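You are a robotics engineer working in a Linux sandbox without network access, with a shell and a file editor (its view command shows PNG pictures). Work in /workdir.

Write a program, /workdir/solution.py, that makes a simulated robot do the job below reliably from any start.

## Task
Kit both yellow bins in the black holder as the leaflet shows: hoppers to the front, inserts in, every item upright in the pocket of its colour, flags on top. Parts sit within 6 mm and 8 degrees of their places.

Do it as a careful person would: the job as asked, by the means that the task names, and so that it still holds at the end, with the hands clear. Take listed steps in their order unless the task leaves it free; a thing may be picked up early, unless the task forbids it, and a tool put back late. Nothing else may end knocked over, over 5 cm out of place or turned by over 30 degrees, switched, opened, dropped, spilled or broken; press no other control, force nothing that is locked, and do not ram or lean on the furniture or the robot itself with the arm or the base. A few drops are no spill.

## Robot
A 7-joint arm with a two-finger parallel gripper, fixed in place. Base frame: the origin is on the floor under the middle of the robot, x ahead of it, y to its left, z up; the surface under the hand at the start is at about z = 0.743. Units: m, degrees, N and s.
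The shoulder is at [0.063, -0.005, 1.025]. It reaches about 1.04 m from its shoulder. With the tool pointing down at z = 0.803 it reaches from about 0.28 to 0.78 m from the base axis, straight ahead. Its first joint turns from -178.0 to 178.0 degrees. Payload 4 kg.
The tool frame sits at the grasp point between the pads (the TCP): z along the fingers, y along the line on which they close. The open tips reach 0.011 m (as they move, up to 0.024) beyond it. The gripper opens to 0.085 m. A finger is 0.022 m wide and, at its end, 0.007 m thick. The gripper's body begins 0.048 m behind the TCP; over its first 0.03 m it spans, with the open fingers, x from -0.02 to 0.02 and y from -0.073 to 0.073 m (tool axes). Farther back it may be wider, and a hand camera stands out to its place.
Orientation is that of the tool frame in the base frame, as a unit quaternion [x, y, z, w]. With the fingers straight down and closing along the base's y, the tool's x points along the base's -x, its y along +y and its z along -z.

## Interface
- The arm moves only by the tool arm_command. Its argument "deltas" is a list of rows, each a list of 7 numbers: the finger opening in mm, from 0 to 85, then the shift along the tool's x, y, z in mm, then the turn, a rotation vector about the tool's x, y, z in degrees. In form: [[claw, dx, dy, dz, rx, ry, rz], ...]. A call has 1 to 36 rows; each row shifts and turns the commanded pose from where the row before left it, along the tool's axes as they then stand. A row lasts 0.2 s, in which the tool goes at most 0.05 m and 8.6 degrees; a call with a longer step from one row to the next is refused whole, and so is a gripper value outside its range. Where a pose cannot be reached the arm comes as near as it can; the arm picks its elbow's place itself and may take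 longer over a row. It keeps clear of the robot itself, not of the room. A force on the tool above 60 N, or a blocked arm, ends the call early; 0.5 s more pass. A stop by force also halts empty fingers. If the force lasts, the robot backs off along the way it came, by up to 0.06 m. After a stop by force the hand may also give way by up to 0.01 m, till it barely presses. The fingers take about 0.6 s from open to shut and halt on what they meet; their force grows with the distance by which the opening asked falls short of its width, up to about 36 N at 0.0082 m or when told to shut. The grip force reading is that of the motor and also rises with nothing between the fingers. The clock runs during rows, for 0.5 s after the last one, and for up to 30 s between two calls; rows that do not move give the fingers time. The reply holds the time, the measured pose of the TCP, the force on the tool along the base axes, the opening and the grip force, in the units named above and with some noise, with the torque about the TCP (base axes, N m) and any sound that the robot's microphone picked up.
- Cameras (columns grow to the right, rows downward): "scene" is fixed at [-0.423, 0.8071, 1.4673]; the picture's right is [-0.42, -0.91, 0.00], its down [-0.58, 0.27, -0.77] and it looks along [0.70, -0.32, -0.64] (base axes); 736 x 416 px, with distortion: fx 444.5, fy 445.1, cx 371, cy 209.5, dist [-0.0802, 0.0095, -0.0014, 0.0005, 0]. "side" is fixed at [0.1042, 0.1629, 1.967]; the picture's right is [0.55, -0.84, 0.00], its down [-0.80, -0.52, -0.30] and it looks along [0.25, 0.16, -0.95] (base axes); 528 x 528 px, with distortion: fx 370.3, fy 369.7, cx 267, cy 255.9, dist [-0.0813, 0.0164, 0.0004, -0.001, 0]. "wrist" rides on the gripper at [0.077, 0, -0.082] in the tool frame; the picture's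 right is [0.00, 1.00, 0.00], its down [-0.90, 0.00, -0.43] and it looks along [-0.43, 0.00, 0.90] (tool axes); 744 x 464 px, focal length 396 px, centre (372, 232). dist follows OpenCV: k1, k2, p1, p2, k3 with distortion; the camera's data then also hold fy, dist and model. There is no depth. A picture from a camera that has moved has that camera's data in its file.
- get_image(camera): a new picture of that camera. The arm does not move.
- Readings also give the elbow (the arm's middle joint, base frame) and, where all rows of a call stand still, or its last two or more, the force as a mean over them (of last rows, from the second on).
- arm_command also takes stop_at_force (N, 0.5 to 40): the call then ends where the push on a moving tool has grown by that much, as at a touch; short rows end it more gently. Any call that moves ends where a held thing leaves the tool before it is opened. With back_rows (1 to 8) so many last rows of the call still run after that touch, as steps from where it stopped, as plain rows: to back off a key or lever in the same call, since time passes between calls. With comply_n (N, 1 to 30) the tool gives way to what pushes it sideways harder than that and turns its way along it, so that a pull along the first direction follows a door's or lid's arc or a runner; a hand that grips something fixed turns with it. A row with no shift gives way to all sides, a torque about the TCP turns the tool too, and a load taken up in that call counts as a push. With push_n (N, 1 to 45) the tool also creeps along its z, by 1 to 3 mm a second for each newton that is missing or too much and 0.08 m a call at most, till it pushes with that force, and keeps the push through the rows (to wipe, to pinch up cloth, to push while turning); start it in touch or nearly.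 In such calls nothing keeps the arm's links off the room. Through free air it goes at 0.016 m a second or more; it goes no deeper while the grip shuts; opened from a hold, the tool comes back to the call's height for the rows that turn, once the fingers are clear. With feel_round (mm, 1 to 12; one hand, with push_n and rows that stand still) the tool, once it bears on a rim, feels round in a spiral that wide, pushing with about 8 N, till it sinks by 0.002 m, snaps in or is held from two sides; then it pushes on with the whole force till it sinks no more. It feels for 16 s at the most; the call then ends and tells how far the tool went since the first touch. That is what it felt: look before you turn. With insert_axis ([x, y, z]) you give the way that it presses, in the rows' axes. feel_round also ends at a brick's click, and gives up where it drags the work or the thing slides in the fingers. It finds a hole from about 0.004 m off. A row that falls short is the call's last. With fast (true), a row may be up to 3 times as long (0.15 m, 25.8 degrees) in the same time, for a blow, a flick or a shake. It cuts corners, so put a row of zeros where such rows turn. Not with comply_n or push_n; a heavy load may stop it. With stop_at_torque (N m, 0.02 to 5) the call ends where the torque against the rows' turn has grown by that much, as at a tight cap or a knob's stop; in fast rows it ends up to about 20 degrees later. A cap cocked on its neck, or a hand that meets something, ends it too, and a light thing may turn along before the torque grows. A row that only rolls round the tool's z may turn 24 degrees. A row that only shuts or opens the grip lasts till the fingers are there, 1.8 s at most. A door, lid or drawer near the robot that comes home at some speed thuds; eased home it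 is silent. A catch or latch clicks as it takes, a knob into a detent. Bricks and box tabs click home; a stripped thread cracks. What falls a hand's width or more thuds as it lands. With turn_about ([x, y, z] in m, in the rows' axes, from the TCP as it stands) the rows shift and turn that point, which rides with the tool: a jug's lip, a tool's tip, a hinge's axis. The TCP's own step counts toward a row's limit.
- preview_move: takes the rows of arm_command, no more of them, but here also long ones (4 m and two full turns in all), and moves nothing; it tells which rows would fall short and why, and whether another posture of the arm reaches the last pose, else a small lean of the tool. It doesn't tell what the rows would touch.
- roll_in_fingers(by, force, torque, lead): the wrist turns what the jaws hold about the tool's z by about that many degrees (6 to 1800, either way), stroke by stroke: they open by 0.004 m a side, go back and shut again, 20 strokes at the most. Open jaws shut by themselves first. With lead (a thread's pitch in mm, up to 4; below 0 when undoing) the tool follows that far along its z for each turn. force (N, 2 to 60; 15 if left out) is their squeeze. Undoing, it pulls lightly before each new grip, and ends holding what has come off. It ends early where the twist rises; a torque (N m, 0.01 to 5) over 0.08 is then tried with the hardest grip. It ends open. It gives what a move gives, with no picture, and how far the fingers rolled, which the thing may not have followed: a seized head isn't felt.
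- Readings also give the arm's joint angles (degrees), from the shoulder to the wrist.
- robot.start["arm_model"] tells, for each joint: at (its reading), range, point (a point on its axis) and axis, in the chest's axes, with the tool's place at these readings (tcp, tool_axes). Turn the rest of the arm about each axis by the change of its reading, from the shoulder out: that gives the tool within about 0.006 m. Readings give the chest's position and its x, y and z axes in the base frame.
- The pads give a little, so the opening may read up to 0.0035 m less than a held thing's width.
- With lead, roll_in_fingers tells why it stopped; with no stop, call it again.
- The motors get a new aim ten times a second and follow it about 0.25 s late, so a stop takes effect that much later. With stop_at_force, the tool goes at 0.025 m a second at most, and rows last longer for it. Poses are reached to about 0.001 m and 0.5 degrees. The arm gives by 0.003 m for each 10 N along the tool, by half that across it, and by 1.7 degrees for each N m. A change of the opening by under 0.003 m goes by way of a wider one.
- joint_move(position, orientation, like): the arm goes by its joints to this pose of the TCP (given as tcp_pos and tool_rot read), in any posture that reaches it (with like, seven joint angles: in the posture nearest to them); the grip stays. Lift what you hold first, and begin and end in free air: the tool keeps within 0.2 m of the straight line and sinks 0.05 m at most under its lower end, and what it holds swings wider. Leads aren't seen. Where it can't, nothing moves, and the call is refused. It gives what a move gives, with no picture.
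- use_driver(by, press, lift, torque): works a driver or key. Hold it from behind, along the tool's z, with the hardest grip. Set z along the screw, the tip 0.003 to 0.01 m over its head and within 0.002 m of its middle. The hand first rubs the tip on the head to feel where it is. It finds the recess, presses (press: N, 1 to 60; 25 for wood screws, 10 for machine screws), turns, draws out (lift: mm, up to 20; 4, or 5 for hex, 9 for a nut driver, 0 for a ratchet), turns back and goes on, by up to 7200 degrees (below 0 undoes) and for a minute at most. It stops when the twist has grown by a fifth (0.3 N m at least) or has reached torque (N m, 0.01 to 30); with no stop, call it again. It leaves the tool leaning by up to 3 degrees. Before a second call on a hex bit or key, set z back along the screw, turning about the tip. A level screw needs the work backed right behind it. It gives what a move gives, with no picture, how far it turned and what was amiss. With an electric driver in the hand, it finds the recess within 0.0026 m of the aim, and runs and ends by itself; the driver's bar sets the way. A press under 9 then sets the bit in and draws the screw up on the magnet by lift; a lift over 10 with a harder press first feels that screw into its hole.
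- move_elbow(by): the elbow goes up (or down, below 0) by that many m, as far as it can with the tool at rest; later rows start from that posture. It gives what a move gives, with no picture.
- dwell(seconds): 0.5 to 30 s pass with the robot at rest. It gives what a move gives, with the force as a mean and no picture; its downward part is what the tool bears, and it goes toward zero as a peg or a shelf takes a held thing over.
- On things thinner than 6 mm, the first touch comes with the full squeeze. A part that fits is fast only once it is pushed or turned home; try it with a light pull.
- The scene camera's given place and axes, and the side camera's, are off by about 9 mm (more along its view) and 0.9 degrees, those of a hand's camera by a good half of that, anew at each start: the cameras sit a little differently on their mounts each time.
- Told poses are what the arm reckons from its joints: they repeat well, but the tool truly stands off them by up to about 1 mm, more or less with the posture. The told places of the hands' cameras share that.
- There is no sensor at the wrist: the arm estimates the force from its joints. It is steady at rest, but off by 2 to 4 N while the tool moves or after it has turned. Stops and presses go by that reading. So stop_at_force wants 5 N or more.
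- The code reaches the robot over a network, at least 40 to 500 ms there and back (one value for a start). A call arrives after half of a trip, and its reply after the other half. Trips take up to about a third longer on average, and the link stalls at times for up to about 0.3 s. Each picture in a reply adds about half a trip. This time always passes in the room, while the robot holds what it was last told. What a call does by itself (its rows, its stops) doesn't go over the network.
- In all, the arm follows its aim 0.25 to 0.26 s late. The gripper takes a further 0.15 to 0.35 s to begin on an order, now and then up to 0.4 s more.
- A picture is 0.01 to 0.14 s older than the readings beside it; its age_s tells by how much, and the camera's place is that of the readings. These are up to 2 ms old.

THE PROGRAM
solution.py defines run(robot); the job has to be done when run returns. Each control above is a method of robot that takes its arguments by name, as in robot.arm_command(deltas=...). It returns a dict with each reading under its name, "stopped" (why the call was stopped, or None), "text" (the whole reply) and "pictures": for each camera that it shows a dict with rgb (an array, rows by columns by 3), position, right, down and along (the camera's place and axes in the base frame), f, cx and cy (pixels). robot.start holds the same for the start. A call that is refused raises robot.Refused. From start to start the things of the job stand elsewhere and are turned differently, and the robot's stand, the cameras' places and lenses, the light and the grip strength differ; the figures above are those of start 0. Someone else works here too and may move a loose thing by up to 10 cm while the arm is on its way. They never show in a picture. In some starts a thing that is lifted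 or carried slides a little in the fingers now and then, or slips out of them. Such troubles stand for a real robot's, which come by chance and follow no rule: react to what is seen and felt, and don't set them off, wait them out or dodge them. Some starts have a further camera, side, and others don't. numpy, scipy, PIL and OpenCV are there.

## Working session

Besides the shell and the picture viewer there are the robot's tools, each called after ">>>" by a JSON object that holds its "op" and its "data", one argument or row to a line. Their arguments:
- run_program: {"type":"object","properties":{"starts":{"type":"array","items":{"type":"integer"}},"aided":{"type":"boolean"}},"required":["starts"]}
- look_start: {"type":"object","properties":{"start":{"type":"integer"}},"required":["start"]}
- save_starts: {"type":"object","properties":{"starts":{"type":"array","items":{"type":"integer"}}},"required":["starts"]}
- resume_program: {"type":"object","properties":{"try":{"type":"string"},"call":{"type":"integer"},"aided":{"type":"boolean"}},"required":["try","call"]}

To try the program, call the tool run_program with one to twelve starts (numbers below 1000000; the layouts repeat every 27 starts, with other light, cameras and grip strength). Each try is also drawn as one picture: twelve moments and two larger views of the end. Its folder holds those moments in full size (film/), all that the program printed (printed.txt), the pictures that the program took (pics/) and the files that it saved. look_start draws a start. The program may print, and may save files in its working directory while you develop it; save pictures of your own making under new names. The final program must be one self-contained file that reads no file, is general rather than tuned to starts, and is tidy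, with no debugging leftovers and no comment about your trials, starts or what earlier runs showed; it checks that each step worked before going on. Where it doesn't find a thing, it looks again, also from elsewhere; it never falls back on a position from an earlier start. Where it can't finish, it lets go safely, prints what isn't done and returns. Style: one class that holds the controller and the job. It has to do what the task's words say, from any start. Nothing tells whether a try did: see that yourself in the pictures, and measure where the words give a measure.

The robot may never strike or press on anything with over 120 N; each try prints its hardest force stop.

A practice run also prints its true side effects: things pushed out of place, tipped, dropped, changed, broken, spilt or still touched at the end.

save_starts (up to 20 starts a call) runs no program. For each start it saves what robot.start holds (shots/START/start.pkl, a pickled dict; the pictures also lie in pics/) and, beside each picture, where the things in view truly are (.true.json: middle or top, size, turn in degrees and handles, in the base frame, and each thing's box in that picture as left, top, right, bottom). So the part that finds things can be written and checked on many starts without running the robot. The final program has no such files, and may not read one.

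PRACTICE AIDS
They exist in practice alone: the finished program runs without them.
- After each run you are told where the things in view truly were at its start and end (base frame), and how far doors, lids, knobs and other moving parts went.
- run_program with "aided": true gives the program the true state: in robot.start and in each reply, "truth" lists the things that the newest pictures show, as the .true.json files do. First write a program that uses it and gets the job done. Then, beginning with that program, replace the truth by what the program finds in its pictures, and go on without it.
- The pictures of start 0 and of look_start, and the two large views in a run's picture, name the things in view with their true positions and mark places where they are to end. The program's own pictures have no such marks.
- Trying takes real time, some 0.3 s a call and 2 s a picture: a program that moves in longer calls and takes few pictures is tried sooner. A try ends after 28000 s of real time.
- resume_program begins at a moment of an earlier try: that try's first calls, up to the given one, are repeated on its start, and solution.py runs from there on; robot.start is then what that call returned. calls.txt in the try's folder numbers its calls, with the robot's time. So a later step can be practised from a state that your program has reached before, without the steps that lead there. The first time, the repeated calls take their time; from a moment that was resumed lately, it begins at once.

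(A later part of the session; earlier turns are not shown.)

```bash
cd /workdir; ls; ls dev; cat dev/p1_head.py
```

```text
dev
pics
runs
shots
solution.py
start0
ba.py
base.py
common.py
cstat.py
devlib.py
geo.py
m.png
m1.png
meas.py
mont.py
offline.py
p1_head.py
p2_motion.py
p3_vision.py
rect.py
tab.py
tail_data.py
vw.py
z_scene.png
z_side.png
"""Kits two bins in their holder as the leaflet shows: bins, inserts, items, flags.

Every thing is modelled as a few coloured convex solids. The same models serve to find things in
the wrist camera's pictures, to measure how they sit in the hand and to plan free moves.
Lengths are in mm, angles in degrees, poses are 4 x 4 matrices in the base frame. A thing's own
frame lies under its foot, with x to the right and y to the back as it stands in the finished kit.
"""
from itertools import product
from types import SimpleNamespace

import cv2
import numpy as np
from scipy.ndimage import maximum_filter
from scipy.spatial import ConvexHull, cKDTree
from scipy.spatial.transform import Rotation

inv, norm = np.linalg.inv, np.linalg.norm

# The leaflet. For each kit: its bay's x, its insert, its flag and its items with their pockets.
KITS = (
    (-86, "white", "red", (
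        ("bottle", "purple", -37, 0), ("bottle", "teal", 37, 0),
        ("cartridge", "red", 28, 66), ("can", "blue", -28, 66),
        ("carton", "green", -28, -66), ("carton", "black", 28, -66))),
    (86, "blue", "green", (
        ("anchor", "steel", -37, 0), ("anchor", "steel", 37, 0),
        ("cartridge", "white", -28, -66), ("can", "orange", 28, -66),
        ("carton", "brown", -28, 66), ("carton", "pink", 28, 66))),
)
RADIUS = {"can": 20, "cartridge": 17.5, "bottle": 13, "anchor": 6}
BAY_FLOOR, BIN_FLOOR, INSERT_TOP, POST_TOP, FLAG_TAB, RACK_FLOOR = 3, 3.5, 30, 125, 20, 6

# Hue, its tolerance, least and greatest saturation.
COLOURS = {
    "yellow": (50, 8, .45, 1), "orange": (17, 7, .62, 1), "red": (1, 8, .55, 1),
    "brown": (26, 5, .4, .8), "wood": (32, 7, .33, .75), "pink": (333, 12, .25, .8),
    "purple": (277, 20, .3, 1), "blue": (219, 13, .35, 1), "teal": (181, 15, .35, 1),
    "green": (130, 25, .35, 1),
}

# The arm and the hand.
UPPER_ARM, FOREARM, WRIST_TO_TCP = 420.8, 314.3, 309.5
OPEN = 85.0
CAMERA_TILT = 25.476
CAMERA_AT = (76.9, 0, -81.7)
FREE, FIXED = 1e3, 1e-4


def shift(x=0.0, y=0.0, z=0.0):
    pose = np.eye(4)
    pose[:3, 3] = x, y, z
    return pose


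def turn(x=0.0, y=0.0, z=0.0):
    """The turn by a rotation vector."""
    pose = np.eye(4)
    pose[:3, :3] = cv2.Rodrigues(np.radians([x, y, z]))[0]
    return pose


def to_pose(step):
    return shift(*step[:3]) @ turn(*step[3:])


def to_step(pose):
    return np.r_[pose[:3, 3], Rotation.from_matrix(pose[:3, :3]).as_rotvec(degrees=True)]


def apply(pose, points):
    return np.asarray(points) @ pose[:3, :3].T + pose[:3, 3]


def wrap(angle):
    return (angle + 180) % 360 - 180


def bearing(vector):
    return np.degrees(np.arctan2(vector[1], vector[0]))


def lean(pose):
    """The angle between a frame's z and the vertical."""
    return np.degrees(np.arccos(np.clip(pose[2, 2], -1, 1)))


def downward(yaw, tilt=0.0):
    """The tool pointing down, its camera on the side `yaw`, the fingers swung by `tilt` that way."""
    return turn(z=yaw) @ turn(y=-tilt) @ turn(x=180)


def ramp(value, zero, one):
    return np.clip((value - zero) / (one - zero), 0, 1)


def solid(colour, points):
    """The convex hull of some points, with its face planes and with points along its edges."""
    points = np.array(list(points), float)
    hull = ConvexHull(points)
    edges = {tuple(sorted(np.delete(face, k))) for i, face in enumerate(hull.simplices) for k in range(3)
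             if hull.equations[i, :3] @ hull.equations[hull.neighbors[i, k], :3] < .9999}
    wire = np.vstack([np.linspace(points[a], points[b], int(norm(points[a] - points[b]) / 5) + 2)
                      for a, b in edges])
    centre = (points.min(0) + points.max(0)) / 2
    return SimpleNamespace(
        colour=colour, points=points[hull.vertices], wire=np.unique(wire.round(1), axis=0),
        planes=np.unique(hull.equations.round(5), axis=0),
        centre=centre, radius=norm(points - centre, axis=1).max())


def box(colour, xs, ys, zs):
    return solid(colour, product(xs, ys, zs))


def prism(colour, xs, outline):
    return solid(colour, ((x, y, z) for x in xs for y, z in outline))


def lathe(colour, profile, x=0, y=0, sides=24):
    angles = np.linspace(0, 2 * np.pi, sides, endpoint=False)
    return solid(colour, ((x + r * np.cos(a), y + r * np.sin(a), z) for r, z in profile for a in angles))


def finger_reach(gap):
    """How far the finger tips stand beyond the TCP at this opening."""
    return 11 + .92 * (np.sqrt(57.1 ** 2 - (gap / 2 - 4.9) ** 2) - 43)


def hand_solids(gap):
    """The two pads, then the rest of the fingers, the gripper's body, the wrist and the camera."""
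    tip, half = finger_reach(gap), gap / 2
    pad = ((-11, -38), (11, -38), (11, -3.5), (9.8, -1), (7.5, 0), (-7.5, 0), (-9.8, -1), (-11, -3.5))
    solids = [solid("black", ((x, s * (half + y), tip + z) for x, z in pad for y in (0, 7.4))) for s in (-1, 1)]
    for s in (-1, 1):
        back = ((7, -4), (12, -6), (14, -37), (7, -37))
        joint = ((0, -38), (14, -36), (31, -48), (31, -58), (0, -52))
        solids.append(prism("black", (-8, 8), [(s * (half + y), tip + z) for y, z in back]))
        solids.append(prism("black", (-14, 14), [(s * (half + y), tip + z) for y, z in joint]))
        solids.append(prism("black", (-20, 20), [(s * (half + 2), tip - 41), (s * (half + 14), tip - 41),
                                                 (s * (half + 31), tip - 58), (s * 66, -80), (s * 8, -80)]))
    return solids + [
        box("black", (-20, 20), (-40, 40), (-80, -48)), box("black", (-38, 38), (-66, 66), (-105, -78)),
        lathe("black", ((50, -320), (50, -100)), sides=12), box("black", (30, 102), (-48, 48), (-135, -84))]


def shape(kind, colour):
    """The solids of a thing."""
    if kind == "can":
        return [lathe(colour, ((20, 0), (20, 92), (19.5, 122), (18, 126), (15, 128)))]
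    if kind == "cartridge":
        return [lathe(colour, ((17.5, 0), (17.5, 111), (15, 115), (8, 118))), lathe("black", ((7.7, 118), (7.7, 133)))]
    if kind == "bottle":
        return [lathe(colour, ((13, 0), (13, 79), (8, 87))), lathe("white", ((8, 87), (8, 103), (4, 106))),
                lathe("white", ((4, 106), (3, 122)), sides=12)]
    if kind == "anchor":
        return [lathe(colour, ((6, 0), (6, 130))), lathe(colour, ((12, 100), (12, 102.5))),
                lathe(colour, ((10.2, 102.5), (10.2, 113)), sides=12)]
    if kind == "carton":
        return [box(colour, (-20, 20), (-14, 14), (0, 118))]
    if kind == "flag":
        return [box(colour, (-22, 22), (-3, 3), (FLAG_TAB, 42)), box(colour, (-5, 5), (-3, 3), (0, FLAG_TAB))]
    if kind == "flag rack":
        return [box(colour, (-70, 70), (-25, 25), (0, 22))]
    if kind == "anchor rack":
        return [box(colour, (-50, 50), (-20, 20), (0, 40))]
    if kind == "holder":
        return [box(colour, (-168, 168), (-134, 126), (0, 17))]
    if kind == "insert":
        ring = (INSERT_TOP, INSERT_TOP + .3)
        pockets = next(kit[3] for kit in KITS if kit[1] == colour)
        return [box(colour, (-57, 57), (-102, 102), (0, INSERT_TOP)),
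                box(colour, (-9, 9), (-11, 11), (INSERT_TOP, POST_TOP))] + [
            box(paint, (x - 26.75, x + 26.75), (y - 20.75, y + 20.75), ring) if item == "carton" else
            lathe("white" if paint == "steel" else paint, [(RADIUS[item] + 6.75, z) for z in ring], x, y, 32)
            for item, paint, x, y in pockets]
    if kind == "bin":
        wall = ((-105.5, 0), (-137.5, 24), (-143, 68), (-129.5, 121), (111, 121), (107.5, 0))
        solids = [box(colour, (-67, 67), (-105.5, 107.5), (0, BIN_FLOOR)),
                  box(colour, (-71, 71), (110.5, 124.5), (115, 127))]
        solids += [prism(colour, (-63, 63), outline) for outline in (
            ((104.5, 0), (107.5, 0), (111, 121), (108, 121)),
            ((-105.5, 0), (-137.5, 24), (-135, 26), (-105.5, BIN_FLOOR)),
            ((-137.5, 24), (-143, 68), (-140, 68), (-135, 26)))]
        for s in (-1, 1):
            solids += [prism(colour, (s * 60, s * 64), wall), box(colour, (s * 64, s * 71), (-131, 124.5), (115, 127))]
        return solids
    sheet = (("white", 0, ((-210, 0), (210, 0), (210, 300), (-210, 300))),
             ("black", .5, ((-176, 237), (-106, 215), (-126, 167), (-197, 189))),
             ("yellow", .5, ((-74, 233), (-8, 212), (-9, 196), (-27, 155), (-93, 175), (-94, 188))))
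    return [solid(paint, apply(shift(z=4) @ turn(x=-30), [(x, y, z) for x, z in outline for y in (-front, 1)]))
            for paint, front, outline in sheet]


def model(kind, colour, solids=None, pose=None):
    """A thing; its pose is None for as long as it isn't known."""
    solids = solids or shape(kind, colour)
    wire = np.vstack([part.wire for part in solids])
    return SimpleNamespace(kind=kind, colour=colour, name=f"{colour} {kind}", solids=solids, wire=wire,
                           low=wire.min(0), high=wire.max(0), pose=pose)
```

```bash
cd /workdir/dev; cat p2_motion.py; cat p3_vision.py
```

```text
class Kitter:
    """The controller and the job."""

    def __init__(self, robot):
        self.robot = robot
        self.read(robot.start)
        self.gap = OPEN
        self.arm = {key: np.array(value, float) for key, value in robot.start["arm_model"].items()}
        self.chest = shift(*np.multiply(robot.start["chest position"], 1000))
        self.shoulder = apply(self.chest, 1000 * np.r_[self.arm["point"][0, :2], self.arm["point"][1, 2]])
        self.mount = shift(*CAMERA_AT) @ turn(y=-CAMERA_TILT) @ turn(z=90)
        self.correction = {camera: np.eye(4) for camera in robot.start["pictures"]}
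        self.grey = {}
        self.hands = {}
        self.table = 743.0 - BAY_FLOOR

        self.holder, self.leaflet = model("holder", "black"), model("leaflet", "white")
        self.racks = {kind: model(kind + " rack", "wood") for kind in ("flag", "anchor")}
        self.spare = model("can", "green")
        self.bins, self.inserts, self.items, self.flags = [], [], [], []
        for bay, insert, flag, items in KITS:
            self.bins.append(self.part("bin", "yellow", self.holder, shift(bay, 0, BAY_FLOOR)))
            self.inserts.append(self.part("insert", insert, self.bins[-1], shift(z=BIN_FLOOR)))
            self.flags.append(self.part("flag", flag, self.inserts[-1], shift(z=POST_TOP - FLAG_TAB)))
            self.items += [self.part(kind, colour, self.inserts[-1], shift(x, y)) for kind, colour, x, y in items]
        self.parts = self.bins + self.inserts + self.items + self.flags
        self.things = [self.holder, self.leaflet, self.spare, *self.racks.values(), *self.parts]
        self.held = self.grip = None

    @staticmethod
    def part(kind, colour, parent, seat):
        """A thing of the kit, which belongs at `seat` in the frame of `parent`."""
        thing = model(kind, colour)
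        thing.parent, thing.seat = parent, seat
        return thing

    def known(self, *but):
        return [thing for thing in self.things if thing.pose is not None and not any(thing is b for b in but)]

    def hand(self, pose, gap):
        gap = round(gap * 5) / 5
        if gap not in self.hands:
            self.hands[gap] = model("hand", "black", hand_solids(gap))
        return SimpleNamespace(**{**vars(self.hands[gap]), "pose": pose})

    def read(self, reply):
        self.reply = reply
        self.tool = shift(*np.multiply(reply["tcp_pos"], 1000))
        self.tool[:3, :3] = Rotation.from_quat(reply["tool_rot"]).as_matrix()
        self.opening = 1000 * reply["finger_gap"]

    # ---------------------------------------------------------------- pictures

    def picture(self, camera="wrist"):
        """A new view: a picture, white-balanced and free of distortion, with its camera and the hand."""
        data = self.robot.get_image(camera=camera)["pictures"][camera]
        lens = np.array([[data["f"], 0, data["cx"]], [0, data.get("fy", data["f"]), data["cy"]], [0, 0, 1]])
        rgb = np.asarray(data["rgb"], np.float32)
        if data.get("dist") is not None:
            rgb = cv2.undistort(rgb, lens, np.asarray(data["dist"], float))
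        if camera not in self.grey:
            self.grey[camera] = self.bench_grey(rgb)
        told = shift(*np.multiply(data["position"], 1000))
        told[:3, :3] = Rotation.from_matrix(np.transpose([data["right"], data["down"], data["along"]])).as_matrix()
        hand = self.hand(told @ inv(self.mount) if camera == "wrist" else self.tool, self.opening)
        rgb = cv2.GaussianBlur(rgb / self.grey[camera], (0, 0), .6)
        return SimpleNamespace(camera=camera, told=told, lens=lens, rgb=rgb, hand=hand, maps={})

    @staticmethod
    def bench_grey(rgb):
        """The colour of the bench: the commonest of the nearly neutral tones that aren't dark."""
        pixels = cv2.blur(rgb, (5, 5))[::4, ::4].reshape(-1, 3)
        bright = pixels.max(1)
        pixels = pixels[(bright > .45 * np.percentile(bright, 85)) & (np.ptp(pixels, axis=1) < .24 * bright)]
        if len(pixels) < 50:
            return np.full(3, 140, np.float32)
        level = np.log(pixels.mean(1))
        steps = np.linspace(level.min(), level.max(), 40)
        counts = np.abs(level[:, None] - steps) < .13
        return np.median(pixels[counts[:, counts.sum(0).argmax()]], axis=0)

    @staticmethod
    def likeness(view, colour):
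        """For each pixel, from 0 to 1, how much it looks like this colour."""
        if colour not in view.maps:
            hue, saturation, value = cv2.split(cv2.cvtColor(view.rgb, cv2.COLOR_RGB2HSV))
            if colour == "black":
                like = ramp(value, .72, .5) * ramp(saturation * value, .2, .1)
            elif colour == "white":
                like = ramp(value, .4, .65) * ramp(saturation, .32, .18)
            elif colour == "steel":
                like = .3 + .7 * ramp(saturation, .5, .25)
            else:
                middle, tolerance, low, high = COLOURS[colour]
                like = (ramp(np.abs(wrap(hue - middle)), 1.3 * tolerance, .7 * tolerance) * ramp(value, .08, .2)
                        * ramp(saturation, low - .12, low + .04) * ramp(saturation, high + .12, high))
            view.maps[colour] = like.astype(np.float32)
        return view.maps[colour]

    def eye(self, view):
        return view.told @ self.correction[view.camera]

    @staticmethod
    def pixels(view, points):
        """Where points, given in the camera's frame, show in the picture."""
        scaled = points @ view.lens.T
        return scaled[:, :2] / np.maximum(scaled[:, 2:], 1)

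    @staticmethod
    def cast(starts, rays, things):
        """For each ray the depth, the thing's number (or -1) and the colour of what it meets first."""
        depth, owner, colour = np.full(len(rays), np.inf), np.full(len(rays), -1), np.full(len(rays), "", "U8")
        for number, thing in enumerate(things):
            origin = np.broadcast_to(apply(inv(thing.pose), starts), rays.shape)
            way = rays @ thing.pose[:3, :3]
            unit = way / norm(way, axis=1, keepdims=True)
            for part in thing.solids:
                to_centre = part.centre - origin
                near = np.flatnonzero((to_centre ** 2).sum(1) - (to_centre * unit).sum(1) ** 2 < part.radius ** 2)
                if not len(near):
                    continue
                slope = way[near] @ part.planes[:, :3].T + 1e-12
                cross = -(origin[near] @ part.planes[:, :3].T + part.planes[:, 3]) / slope
                enter = np.where(slope < 0, cross, -np.inf).max(1)
                hit = (enter > 0) & (enter < np.where(slope > 0, cross, np.inf).min(1)) & (enter < depth[near])
                depth[near[hit]], owner[near[hit]], colour[near[hit]] = enter[hit], number, part.colour
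        return depth, owner, colour

    def outline(self, thing, view):
        """Points on those outlines of a thing that should show, their normals in the picture and colours."""
        eye = self.eye(view)
        to_eye = inv(eye) @ thing.pose
        points, normals, colours = [np.zeros((0, 3))], [np.zeros((0, 2))], []
        for part in thing.solids[:2] if thing.kind == "hand" else thing.solids:
            seen = apply(to_eye, part.points)
            if seen[:, 2].min() < 20:
                continue
            corners = self.pixels(view, seen)
            ring = cv2.convexHull(corners.astype(np.float32), returnPoints=False)[:, 0]
            sides = corners[np.roll(ring, -1)] - corners[ring]
            lengths = norm(sides, axis=1) + 1e-9
            stops = np.arange(1, lengths.sum(), max(3.5, lengths.sum() / 130))
            side = np.searchsorted(lengths.cumsum(), stops)
            rest = ((lengths.cumsum()[side] - stops) / lengths[side])[:, None]
            points.append(rest * part.points[ring[side]] + (1 - rest) * part.points[np.roll(ring, -1)[side]])
            normals.append(sides[side, ::-1] * (1, -1) / lengths[side, None])
            colours += [part.colour] * len(side)
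        points, normals, colours = np.vstack(points), np.vstack(normals), np.array(colours, "U8")
        seen = apply(to_eye, points)
        at = self.pixels(view, seen)
        shown = ((at > 5) & (at < np.array(view.rgb.shape[1::-1]) - 6)).all(1)
        points, normals, colours, seen, at = (values[shown] for values in (points, normals, colours, seen, at))
        beside = np.vstack([at + step * normals for step in (-1, 1.2, 4)])
        rays = np.c_[beside, np.ones(len(beside))] @ (eye[:3, :3] @ inv(view.lens)).T
        scene = [thing] + self.known(thing) + ([] if thing.kind == "hand" else [view.hand])
        depth, owner, colour = (values.reshape(3, -1) for values in self.cast(eye[:3, 3], rays, scene))
        shown = (owner[0] == 0) & (colour[0] == colours)
        shown &= ((colour[1:] != colours) & (depth[1:] > .97 * seen[:, 2])).all(0)
        return points[shown], normals[shown], colours[shown], at[shown]

    def edges(self, thing, view, reach):
        """Seeks the thing's outline in the picture, up to `reach` pixels from where it should be."""
        points, normals, colours, at = self.outline(thing, view)
        match = SimpleNamespace(points=points, normals=normals, view=view, target=np.zeros(0), miss=np.zeros(0),
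                                weight=np.zeros(0))
        if not len(points):
            return match
        steps = np.arange(-reach - 3, reach + 3.1, .5)
        grid = (at[:, None] + steps[:, None] * normals[:, None]).astype(np.float32)
        tones = cv2.remap(view.rgb, grid, None, cv2.INTER_CUBIC, borderMode=cv2.BORDER_REPLICATE)
        like = np.zeros(tones.shape[:2], np.float32)
        for colour in set(colours):
            own = colours == colour
            like[own] = cv2.remap(self.likeness(view, colour), grid[own], None, cv2.INTER_LINEAR,
                                  borderMode=cv2.BORDER_REPLICATE)
        slope = norm(tones[:, 6:-4] - tones[:, 4:-6], axis=2)
        before, contrast, after = slope[:, :-2], slope[:, 1:-1], slope[:, 2:]
        inside, outside = (like[:, :-12] + like[:, 3:-9]) / 2, (like[:, 12:] + like[:, 9:-3]) / 2
        neutral = np.isin(colours, ("white", "steel"))[:, None]
        weight = inside * (1 - np.where(neutral, .3, .8) * outside) * ramp(contrast, .02, .07)
        weight *= (contrast >= before) & (contrast > after)
        score = weight * np.sqrt(contrast) * np.exp(-.7 * (steps[6:-6] / reach) ** 2)
        best = np.arange(len(at)), score.argmax(1)
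        peak = (after[best] - before[best]) / np.maximum(2 * contrast[best] - after[best] - before[best], 1e-6)
        match.miss = steps[6:-6][best[1]] + np.clip(peak, -1, 1) / 4
        match.target = (at * normals).sum(1) + match.miss
        match.weight = weight[best]
        return match

    def agreement(self, thing, views, slack=1.5):
        """The share of the thing's outline that the pictures bear out, and the count of its points."""
        matches = [self.edges(thing, view, np.ceil(slack) + 1) for view in views]
        good = np.concatenate([(match.weight > .3) & (np.abs(match.miss) < slack) for match in matches])
        return good.sum() / (len(good) + 5), len(good)

    def misfit(self, match, pose, correction=np.eye(4)):
        seen = apply(inv(self.eye(match.view) @ correction) @ pose, match.points)
        return (self.pixels(match.view, seen) * match.normals).sum(1) - match.target

    @staticmethod
    def solve(errors, weights, start, spread, scale):
        """Robust least squares on `errors(x)`, with x held near zero by its expected `spread`."""
        x = np.array(start, float)
        base = errors(x)
        slopes = np.transpose([(errors(x + step) - base) / .01 for step in .01 * np.eye(len(x))])
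        prior = 1 / np.square(spread)
        for _ in range(6):
            error = base + slopes @ (x - start)
            weighted = slopes.T * weights / (1 + (error / scale) ** 2) ** 2 / scale ** 2
            x -= np.linalg.solve(weighted @ slopes + np.diag(prior), weighted @ error + prior * x)
        return x

    def fit(self, thing, views, spread=(FREE, FREE, FIXED, FIXED, FIXED, FREE), pivot=None, reaches=(10, 6, 3, 2)):
        """Moves a thing's model, in the axes of `pivot`, onto its outlines. Returns the agreement."""
        pivot = shift(*apply(thing.pose, (thing.low + thing.high) / 2)) if pivot is None else pivot
        relative = inv(pivot) @ thing.pose
        step = np.zeros(6)
        for reach in reaches:
            matches = [self.edges(thing, view, reach) for view in views]
            step = self.solve(
                lambda x: np.concatenate([self.misfit(match, pivot @ to_pose(x) @ relative) for match in matches]),
                np.concatenate([match.weight for match in matches]) / 4, step, np.minimum(spread, 20), .6 * reach)
            thing.pose = pivot @ to_pose(step) @ relative
        return self.agreement(thing, views)[0]

    def calibrate(self, things, views, reaches, pads):
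        """Fits the wrist camera's mount, the bench's height and the places of things on it, all together."""
        def moved(thing, x, number):
            dx, dy, yaw = x[7 + 3 * number:10 + 3 * number]
            return thing.pose @ shift(dx, dy, x[6]) @ turn(z=yaw)

        for reach in reaches:
            matches = [(n, self.edges(thing, view, reach)) for n, thing in enumerate(things) for view in views]
            fingers = [self.edges(view.hand, view, 2 * reach) for view in views if pads]

            def errors(x):
                poses, mount = [moved(thing, x, n) for n, thing in enumerate(things)], to_pose(x[:6])
                return np.concatenate([self.misfit(match, poses[n], mount) for n, match in matches]
                                      + [self.misfit(match, match.view.hand.pose, mount) / 2 for match in fingers])

            weights = np.concatenate([match.weight for _, match in matches] + [match.weight for match in fingers])
            spread = np.r_[5, 5, 5, .5, .5, .5, 3, np.full(3 * len(things), 20)]
            step = self.solve(errors, weights / 4, np.zeros(len(spread)), spread, .6 * reach)
            self.correction["wrist"] = self.correction["wrist"] @ to_pose(step[:6])
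            self.table += step[6]
            for number, thing in enumerate(things):
                thing.pose = moved(thing, step, number)

    def calibrate_fixed(self, view):
        """Fits a fixed camera's mount to the things whose places are known."""
        for reach in (12, 8, 5, 3, 2, 2):
            matches = [(thing.pose, self.edges(thing, view, reach)) for thing in self.known(self.leaflet)]
            step = self.solve(
                lambda x: np.concatenate([self.misfit(match, pose, to_pose(x)) for pose, match in matches]),
                np.concatenate([match.weight for _, match in matches]), np.zeros(6), (10, 10, 15, 1, 1, 1), .6 * reach)
            self.correction[view.camera] = self.correction[view.camera] @ to_pose(step)

    # ---------------------------------------------------------------- finding things

    def probes(self, thing, rest):
        """Points with colours and weights that tell a resting thing from above: on it, and just beside it."""
        wire = apply(rest, thing.wire)
        low, high = wire.min(0) - 13, wire.max(0) + 13
        pitch = max(1.5, (high - low)[:2].max() / 110)
        grid = np.array(list(product(np.arange(low[0], high[0], pitch), np.arange(low[1], high[1], pitch), [high[2]])))
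        body = SimpleNamespace(pose=rest, solids=thing.solids)
        depth, owner, colours = self.cast(grid, np.tile([0., 0, -1], (len(grid), 1)), [body])
        on = owner == 0
        top, colours = grid[on] - np.outer(depth[on], (0, 0, 1)), colours[on]
        distance, nearest = cKDTree(top[:, :2]).query(grid[:, :2])
        random = np.random.default_rng(0)
        beside = random.choice(np.flatnonzero((distance > 5) & (distance < 12)), 30)
        probes = [(np.r_[grid[i, :2], top[nearest[i], 2]], colours[nearest[i]], -.7 / 30)
                  for i in beside if colours[nearest[i]] != "white"]
        painted = np.ones(len(top), bool)
        for ring in thing.solids[2:] if thing.kind == "insert" else ():
            walls = ring.planes[np.abs(ring.planes[:, 2]) < .5]
            painted &= (apply(inv(rest), top) @ walls[:, :3].T + walls[:, 3]).max(1) > -4
        present = sorted(set(colours))
        for colour in present:
            chosen = random.choice(np.flatnonzero(painted & (colours == colour)), 10 + 40 // len(present))
            probes += [(top[i], colour, 1 / len(chosen) / len(present)) for i in chosen]
        return probes

    def plan_view(self, views, colour, plane, size):
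        """The mean likeness to a colour over a grid, whose cell (u, v) lies at `plane` @ (u, v, 0, 1)."""
        total, count = np.zeros(size[::-1], np.float32), np.zeros(size[::-1], np.float32)
        for view in views:
            to_eye = inv(self.eye(view))
            if "free" not in view.maps:
                free = np.ones(view.rgb.shape[:2], np.float32)
                for part in view.hand.solids[:8]:
                    corners = self.pixels(view, apply(to_eye @ view.hand.pose, part.points))
                    cv2.fillConvexPoly(free, cv2.convexHull(corners.astype(np.int32)), 0)
                view.maps["free"] = cv2.erode(free, np.ones((9, 9)))
            warp = view.lens @ (to_eye @ plane)[:3, [0, 1, 3]]
            free, like = (cv2.warpPerspective(image, warp, size, flags=cv2.INTER_LINEAR | cv2.WARP_INVERSE_MAP)
                          for image in (view.maps["free"], self.likeness(view, colour)))
            total += free * like
            count += free
        return total / np.maximum(count, min(len(views), 1.5))

    def candidates(self, thing, views, centre, extent, rest, count):
        """The likeliest poses of a thing that rests like `rest`, within `extent` of the frame `centre`."""
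        cell = 3
        probes = self.probes(thing, rest)
        radius = max(norm(point[:2]) for point, _, _ in probes)
        border = int(radius / cell) + 2
        width, height = (int(2 * half / cell) for half in extent)
        corner = centre @ shift(-extent[0], -extent[1])
        maps = {}
        for point, colour, _ in probes:
            level = round(point[2] / 5)
            if (colour, level) not in maps:
                plane = corner @ shift(-border * cell, -border * cell, 5 * level) @ np.diag([cell, cell, 1, 1])
                maps[colour, level] = self.plan_view(views, colour, plane, (width + 2 * border, height + 2 * border))
        upright = lean(rest) < 1
        period = 180 if upright and thing.kind in ("carton", "flag", "flag rack", "anchor rack", "holder") else 360
        yaws = [0] if upright and thing.kind in RADIUS else np.arange(0, period, np.clip(400 // radius, 3, 10))
        best, best_yaw = np.full((height, width), -1, np.float32), np.zeros((height, width))
        for yaw in yaws:
            score = np.zeros_like(best)
            cells = (apply(turn(z=yaw), [point for point, _, _ in probes])[:, :2] / cell).round().astype(int) + border
            for (u, v), (point, colour, weight) in zip(cells, probes):
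                cv2.scaleAdd(maps[colour, round(point[2] / 5)][v:v + height, u:u + width], weight, score, score)
            best_yaw[score > best] = yaw
            np.maximum(best, score, out=best)
        peaks = np.argwhere((best == maximum_filter(best, 9)) & (best > max(.1, .55 * best.max())))
        peaks = sorted(peaks, key=lambda peak: -best[tuple(peak)])[:count]
        return [corner @ shift(u * cell, v * cell) @ turn(z=best_yaw[v, u]) @ rest for v, u in peaks]

    def find(self, thing, views, centre, extent, rests=(np.eye(4),), least=.45):
        """Searches the views for a thing and sets its pose, or None. Returns the agreement."""
        best, best_pose = 0, None
        for rest in rests:
            poses = self.candidates(thing, views, centre, extent, rest, 5)
            if thing.kind == "bin":
                poses = [pose @ shift(y=-19 * half) @ turn(z=180 * half) for pose in poses[:2] for half in (0, 1)]
            for number, pose in enumerate(poses):
                if best > .8 and (thing.kind != "bin" or number > 1):
                    break
                thing.pose = pose
                score = self.fit(thing, views)
                if score > best:
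                    best, best_pose = score, thing.pose
        thing.pose = best_pose if best > least else None
        return best
```

```bash
cd /workdir/dev; cat tail_data.py; echo -------; cat devlib.py; echo -------; cat common.py; echo ------; cat offline.py; echo -----; cat cstat.py; ls ../runs
```

```text
import pickle,time
class K:
    def __init__(s,robot):
        s.robot=robot;s.read(robot.start);s.gap=OPEN
        s.shoulder=np.array([60,0,1025.]);s.views=[]
        s.mount=shift(*CAMERA_AT)@turn(y=-CAMERA_TILT)@turn(z=90)
    def read(s,r):
        s.reply=r;s.tool=shift(*np.multiply(r['tcp_pos'],1000));s.tool[:3,:3]=Rotation.from_quat(r['tool_rot']).as_matrix()
    def posture(s,T):
        z=T[:3,2];W=T[:3,3]-WRIST_TO_TCP*z-s.shoulder;d=norm(W);r=np.hypot(*W[:2]);u=np.array([W[0]/r,W[1]/r,0])
        a=np.arctan2(W[2],r)+np.arccos(np.clip((UPPER_ARM**2+d*d-FOREARM**2)/(2*UPPER_ARM*d),-1,1))
        f=W-UPPER_ARM*(np.cos(a)*u+[0,0,np.sin(a)]);f/=norm(f);h=np.cross(f,z)
        return d,np.degrees(np.arccos(f@z)),np.degrees(np.arctan2(h@T[:3,0],-h@T[:3,1])),bearing(W),UPPER_ARM*np.sin(a)+1025
    def ok(s,T):
        d,b,t,_,_=s.posture(T);return 300<d<720 and 15<b<113 and abs(t)<160
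    def split(s,T):
        q=Rotation.from_matrix((T@turn(x=180))[:3,:3]).as_quat();yaw=np.degrees(2*np.arctan2(q[2],q[3]));p=s.posture(T);az=p[2]+p[3];yaw=az+wrap(yaw-az)
        return np.r_[T[:3,3],yaw,to_step(turn(z=-yaw)@T@turn(x=180))[3:5]]
    def go(s,T,step=45,tr=8):
        a,b=s.split(s.tool),s.split(T);n=int(max(norm((b-a)[:3])/step,norm((b-a)[3:])/tr))+1
        path=[s.tool]+[shift(*v[:3])@turn(z=v[3])@turn(v[4],v[5])@turn(x=180) for v in np.linspace(a,b,n+1)[1:]];path.append(path[-1])
        rows=[[s.gap,*to_step(inv(A)@C).tolist()] for A,C in zip(path,path[1:])]
        for i in range(0,len(rows),36): s.read(s.robot.arm_command(deltas=rows[i:i+36]))
        s.log('go',T)
        top=s.posture(s.tool)[4]
        if abs(s.reply['joint angles'][2])>15:
            try: s.read(s.robot.move_elbow(by=.3));s.log('elbow',T)
            except s.robot.Refused as e: print('refused',e)
    def log(s,w,T): print(w,s.reply['time'],s.reply['stopped'],to_step(inv(T)@s.tool).round(1),np.round(s.reply['joint angles']).astype(int),round(s.posture(s.tool)[4]-s.reply['elbow'][2]*1000))
    def look(s,p,dist,yaw,tilt):
        for dt,dy in sorted(product((0,10,20,30),(0,-20,20,-40,40,-60,60)),key=lambda a:a[0]+abs(a[1])*.4):
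            R=downward(yaw+dy,tilt+dt);T=shift(*(p-apply(R@s.mount,[0,0,dist])))@R
            if s.ok(T): break
        s.go(T);o=s.robot.get_image(camera='wrist');s.views.append(dict(pic=o['pictures']['wrist'],gap=s.reply['finger_gap'],truth=o['truth'],tool=s.tool))
def run(robot):
    k=K(robot);tr=robot.start['truth'];P=[np.array(t['centre'])*1000 for t in tr]
    m=(P[0]+P[9])/2; hd=45 if tr[0]['yaw']>20 else 0
    H=shift(m[0],m[1],740)@turn(z=hd-90)@shift(y=-70)
    az=bearing(k.tool[:2,3]);k.look(apply(turn(z=az),[540,0,740]),500,az,25)
    for x,y,yaw,tilt in((-480,30,0,25),(-170,0,0,25),(170,0,0,25),(480,30,0,25),(300,170,-90,25),(0,170,-90,10),(0,170,90,40),(-300,170,90,25)):
        k.look(apply(H,[x,y,0]),500,hd+yaw,tilt)
    pickle.dump(k.views,open('views.pkl','wb'))
-------
ORDER=lambda k:[k.inserts[0],k.bins[0],k.items[3],k.items[2],k.items[0],k.items[1],k.items[4],k.items[5],k.flags[0],k.inserts[1],k.bins[1],k.items[10],k.items[11],k.items[6],k.items[7],k.items[8]]
def true_err(k,thing,truth):
    if not truth or thing.pose is None: return None
    names={'bin':'kit bin','insert':'pocket insert','anchor':'floor anchor','red flag':'kit flag','blue can':'chain spray can','red cartridge':'grease cartridge','purple bottle':'threadlocker bottle','teal bottle':'oil bottle','green carton':'sensor carton','black carton':'fuse carton','brown carton':'safety pin carton','pink carton':'shim carton','white cartridge':'resin cartridge'}
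    n=names.get(thing.kind) or names.get(thing.name);c=apply(thing.pose,(thing.low+thing.high)/2)
    ts=[t for t in truth if t['name']==n]
    if not ts: return None
    t=min(ts,key=lambda t:norm(np.array(t['centre'])*1000-c))
    dy=bearing(thing.pose[:2,0])-t['yaw']+(180 if thing.kind=='bin' else 0);dy=0 if thing.kind in RADIUS else wrap(dy) if thing.kind in('bin','insert') else wrap(2*dy)/2
    return np.r_[c-np.array(t['centre'])*1000,dy,lean(thing.pose),t['tilt']].round(1).tolist()
def draw(k,view,things,s=1):
    im=np.clip(view.rgb*140,0,255).astype(np.uint8)[:,:,::-1];im=cv2.resize(im,None,fx=s,fy=s,interpolation=cv2.INTER_CUBIC)
    for t in things:
        if t.pose is None: continue
        m=k.edges(t,view,3)
        for p,w,d in zip(k.pixels(view,apply(inv(k.eye(view))@t.pose,m.points)),m.weight,m.miss):
            cv2.circle(im,tuple(((p+.5)*s*16-8).astype(int).tolist()),12,(0,255,0) if w>.3 and abs(d)<1.5 else (255,0,255),-1,cv2.LINE_AA,4)
    return im
-------
import sys,pickle,time,os
exec(''.join(open(f).read() for f in('p1_head.py','p2_motion.py','p3_vision.py','p4_job.py','devlib.py') if os.path.exists(f)))
from mont import mont
np.set_printoptions(suppress=True,linewidth=200)
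class Fake:
    def __init__(s,n): s.start=pickle.load(open(f'../shots/{n}/start.pkl','rb'))
    def get_image(s,camera): return {'pictures':{camera:s.next}}
def set_truth(k,tr):
    for t,d in zip(ORDER(k),tr):
        t.pose=shift(d['centre'][0]*1000,d['centre'][1]*1000,d['foot_top_z'][0]*1000)@turn(z=d['yaw'])
        if t.kind=='bin': t.pose=t.pose@turn(z=180)@shift(y=9.5)
    k.flags[1].pose=k.flags[0].pose@shift(-80);k.racks['flag'].pose=k.flags[0].pose@shift(-40,0,-6);k.racks['anchor'].pose=k.items[6].pose@turn(z=1)@shift(30,0,-6)
def load(n):
    r=Fake(n);k=Kitter(r);V=[]
    if n==9:
        D=pickle.load(open('../runs/005_start9/views.pkl','rb'));x=np.load('../runs/005_start9/he.npy');k.correction['wrist']=to_pose(np.r_[x[:3]*1000,np.degrees(x[3:6])])
        for d in D: d['pic']=d
    else: D=pickle.load(open(f'../runs/006_start{n}/views.pkl','rb'))
    k.grey['wrist']=k.bench_grey(np.vstack([d['pic']['rgb'] for d in D[:9]]).astype(np.float32))
    for d in D: r.next=d['pic'];V.append(k.picture())
    return r,k,V,D[0]['truth']
------
import sys,pickle,time
exec(''.join(open(f).read() for f in('p1_head.py','p2_motion.py','p3_vision.py','devlib.py')))
from mont import mont
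class Fake:
    def __init__(s,n): s.start=pickle.load(open(f'../shots/{n}/start.pkl','rb'))
    def get_image(s,camera): return {'pictures':{camera:s.next}}
for n in map(int,sys.argv[1:]):
    D=pickle.load(open(f'../runs/006_start{n}/views.pkl','rb'));r=Fake(n);k=Kitter(r);V=[];tr=D[0]['truth']
    for d in D: r.next=d['pic'];V.append(k.picture())
    t0=time.time()
    sc=k.find(k.holder,V[:1],shift(*V[0].told[:2,3],k.table),(500,500))
    if k.holder.pose is None: print('no holder',sc);sc=k.find(k.holder,V[2:3],shift(*V[2].told[:2,3],k.table),(500,500))
    if k.holder.pose[:2,1]@k.holder.pose[:2,3]<0: k.holder.pose=k.holder.pose@shift(y=-8)@turn(z=180)
    k.calibrate([k.holder],V,(24,16,10,5),False);print(n,'grey',k.grey,round(sc,2),to_step(k.correction['wrist']).round(2),k.table)
    for v in V: v.maps.pop('free',0)
    C=k.holder.pose@shift(y=120);res=[]
    for t in k.inserts: res.append((t,k.find(t,V,C,(750,330))))
    k.calibrate(k.known(),V,(5,3,2),False);print(to_step(k.correction['wrist']).round(2),k.table)
    k.calibrate(k.known(),V,(5,3,2,2),True);print(to_step(k.correction['wrist']).round(2),k.table,time.time()-t0)
    for t,x in zip(k.bins,(-450,450)): res.append((t,k.find(t,V,C@shift(x),(330,330))))
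    res.append((k.leaflet,k.find(k.leaflet,V,C@shift(y=200),(400,200))))
    for t in [*k.racks.values(),k.spare]+[t for t in k.items if t.kind!='anchor']: res.append((t,k.find(t,V,C,(750,330))))
    for t,x in zip(k.items[6:8]+k.flags,(-30,30,40,-40)):
        rk=k.racks[t.kind]
        if t.kind=='flag': res.append((t,k.find(t,V,rk.pose,(80,40),[shift(z=6)])))
        else: t.pose=rk.pose@shift(x,0,6);res.append((t,k.fit(t,V,reaches=(3,2))))
    print('; '.join(f"{t.name} {s:.2f} {(true_err(k,t,tr) or [])[:4]}" for t,s in res),time.time()-t0)
    r.next=r.start['pictures']['scene'];v=k.picture('scene');k.calibrate_fixed(v);print(to_step(k.correction['scene']).round(1))
    mont([draw(k,v,k.known()+[v.hand]) for v in [V[1],V[2],V[4],V[5],V[8],v]],'m.png',2)
-----
exec(open('common.py').read())
HE={10:[-5.37,-2.94,-1.49,-0.16,-0.06,-0.19],11:[2.34,-1.26,-0.77,-0.28,-0.25,-0.16],18:[5.19,2.3,3.19,0.12,0.01,-0.17],6:[-4.53,0.48,0.84,0.63,0.17,-0.16],8:[-1.85,-0.73,1.79,-0.03,0.55,-0.28]}
S={}
for n in (10,11,18,6,8,9):
    r,k,V,tr=load(n);set_truth(k,tr);print(n,k.grey['wrist'].round(),[int(k.bench_grey(v.rgb*k.grey['wrist'])[1]) for v in V[:12]])
    if n in HE:k.correction['wrist']=to_pose(HE[n])
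    T=k.known()
    for v in V[:14]:
        uv=np.array(list(product(range(0,744,3),range(0,464,3))));e=k.eye(v)
        res=[k.cast(e[:3,3],np.c_[uv+o,np.ones(len(uv))]@(e[:3,:3]@inv(v.lens)).T,T+[v.hand]) for o in((0,0),(1.5,1.5),(-1.5,-1.5))]
        d,o,c=res[0];ok=(res[1][2]==c)&(res[2][2]==c)
        hsv=cv2.cvtColor(v.rgb,cv2.COLOR_RGB2HSV)[uv[:,1],uv[:,0]]
        P=e[:3,3]+np.c_[uv,np.ones(len(uv))]@(e[:3,:3]@inv(v.lens)).T*np.minimum(d,1e4)[:,None]
        for i,t in enumerate(T):
            m=ok&(o==i)
            if t.kind=='insert':
                for ring in t.solids[2:]:
                    w=ring.planes[np.abs(ring.planes[:,2])<.5];m&=(apply(inv(t.pose),P)@w[:,:3].T+w[:,3]).max(1)>-3
            for cc in set(c[m]): S.setdefault((cc,t.name),[]).append(hsv[m&(c==cc)])
for key in sorted(S):
    a=np.vstack(S[key]);mid=COLOURS.get(key[0],(180,))[0];a[:,0]=mid+wrap(a[:,0]-mid);p=np.percentile(a,[5,20,50,80,95],axis=0)
    print(*key,'H',p[:,0].round().astype(int),'S',p[:,1].round(2),'V',p[:,2].round(2))
002_start1
004_start0
005_start9
006_start10
006_start11
006_start18
006_start2
006_start6
006_start8
```

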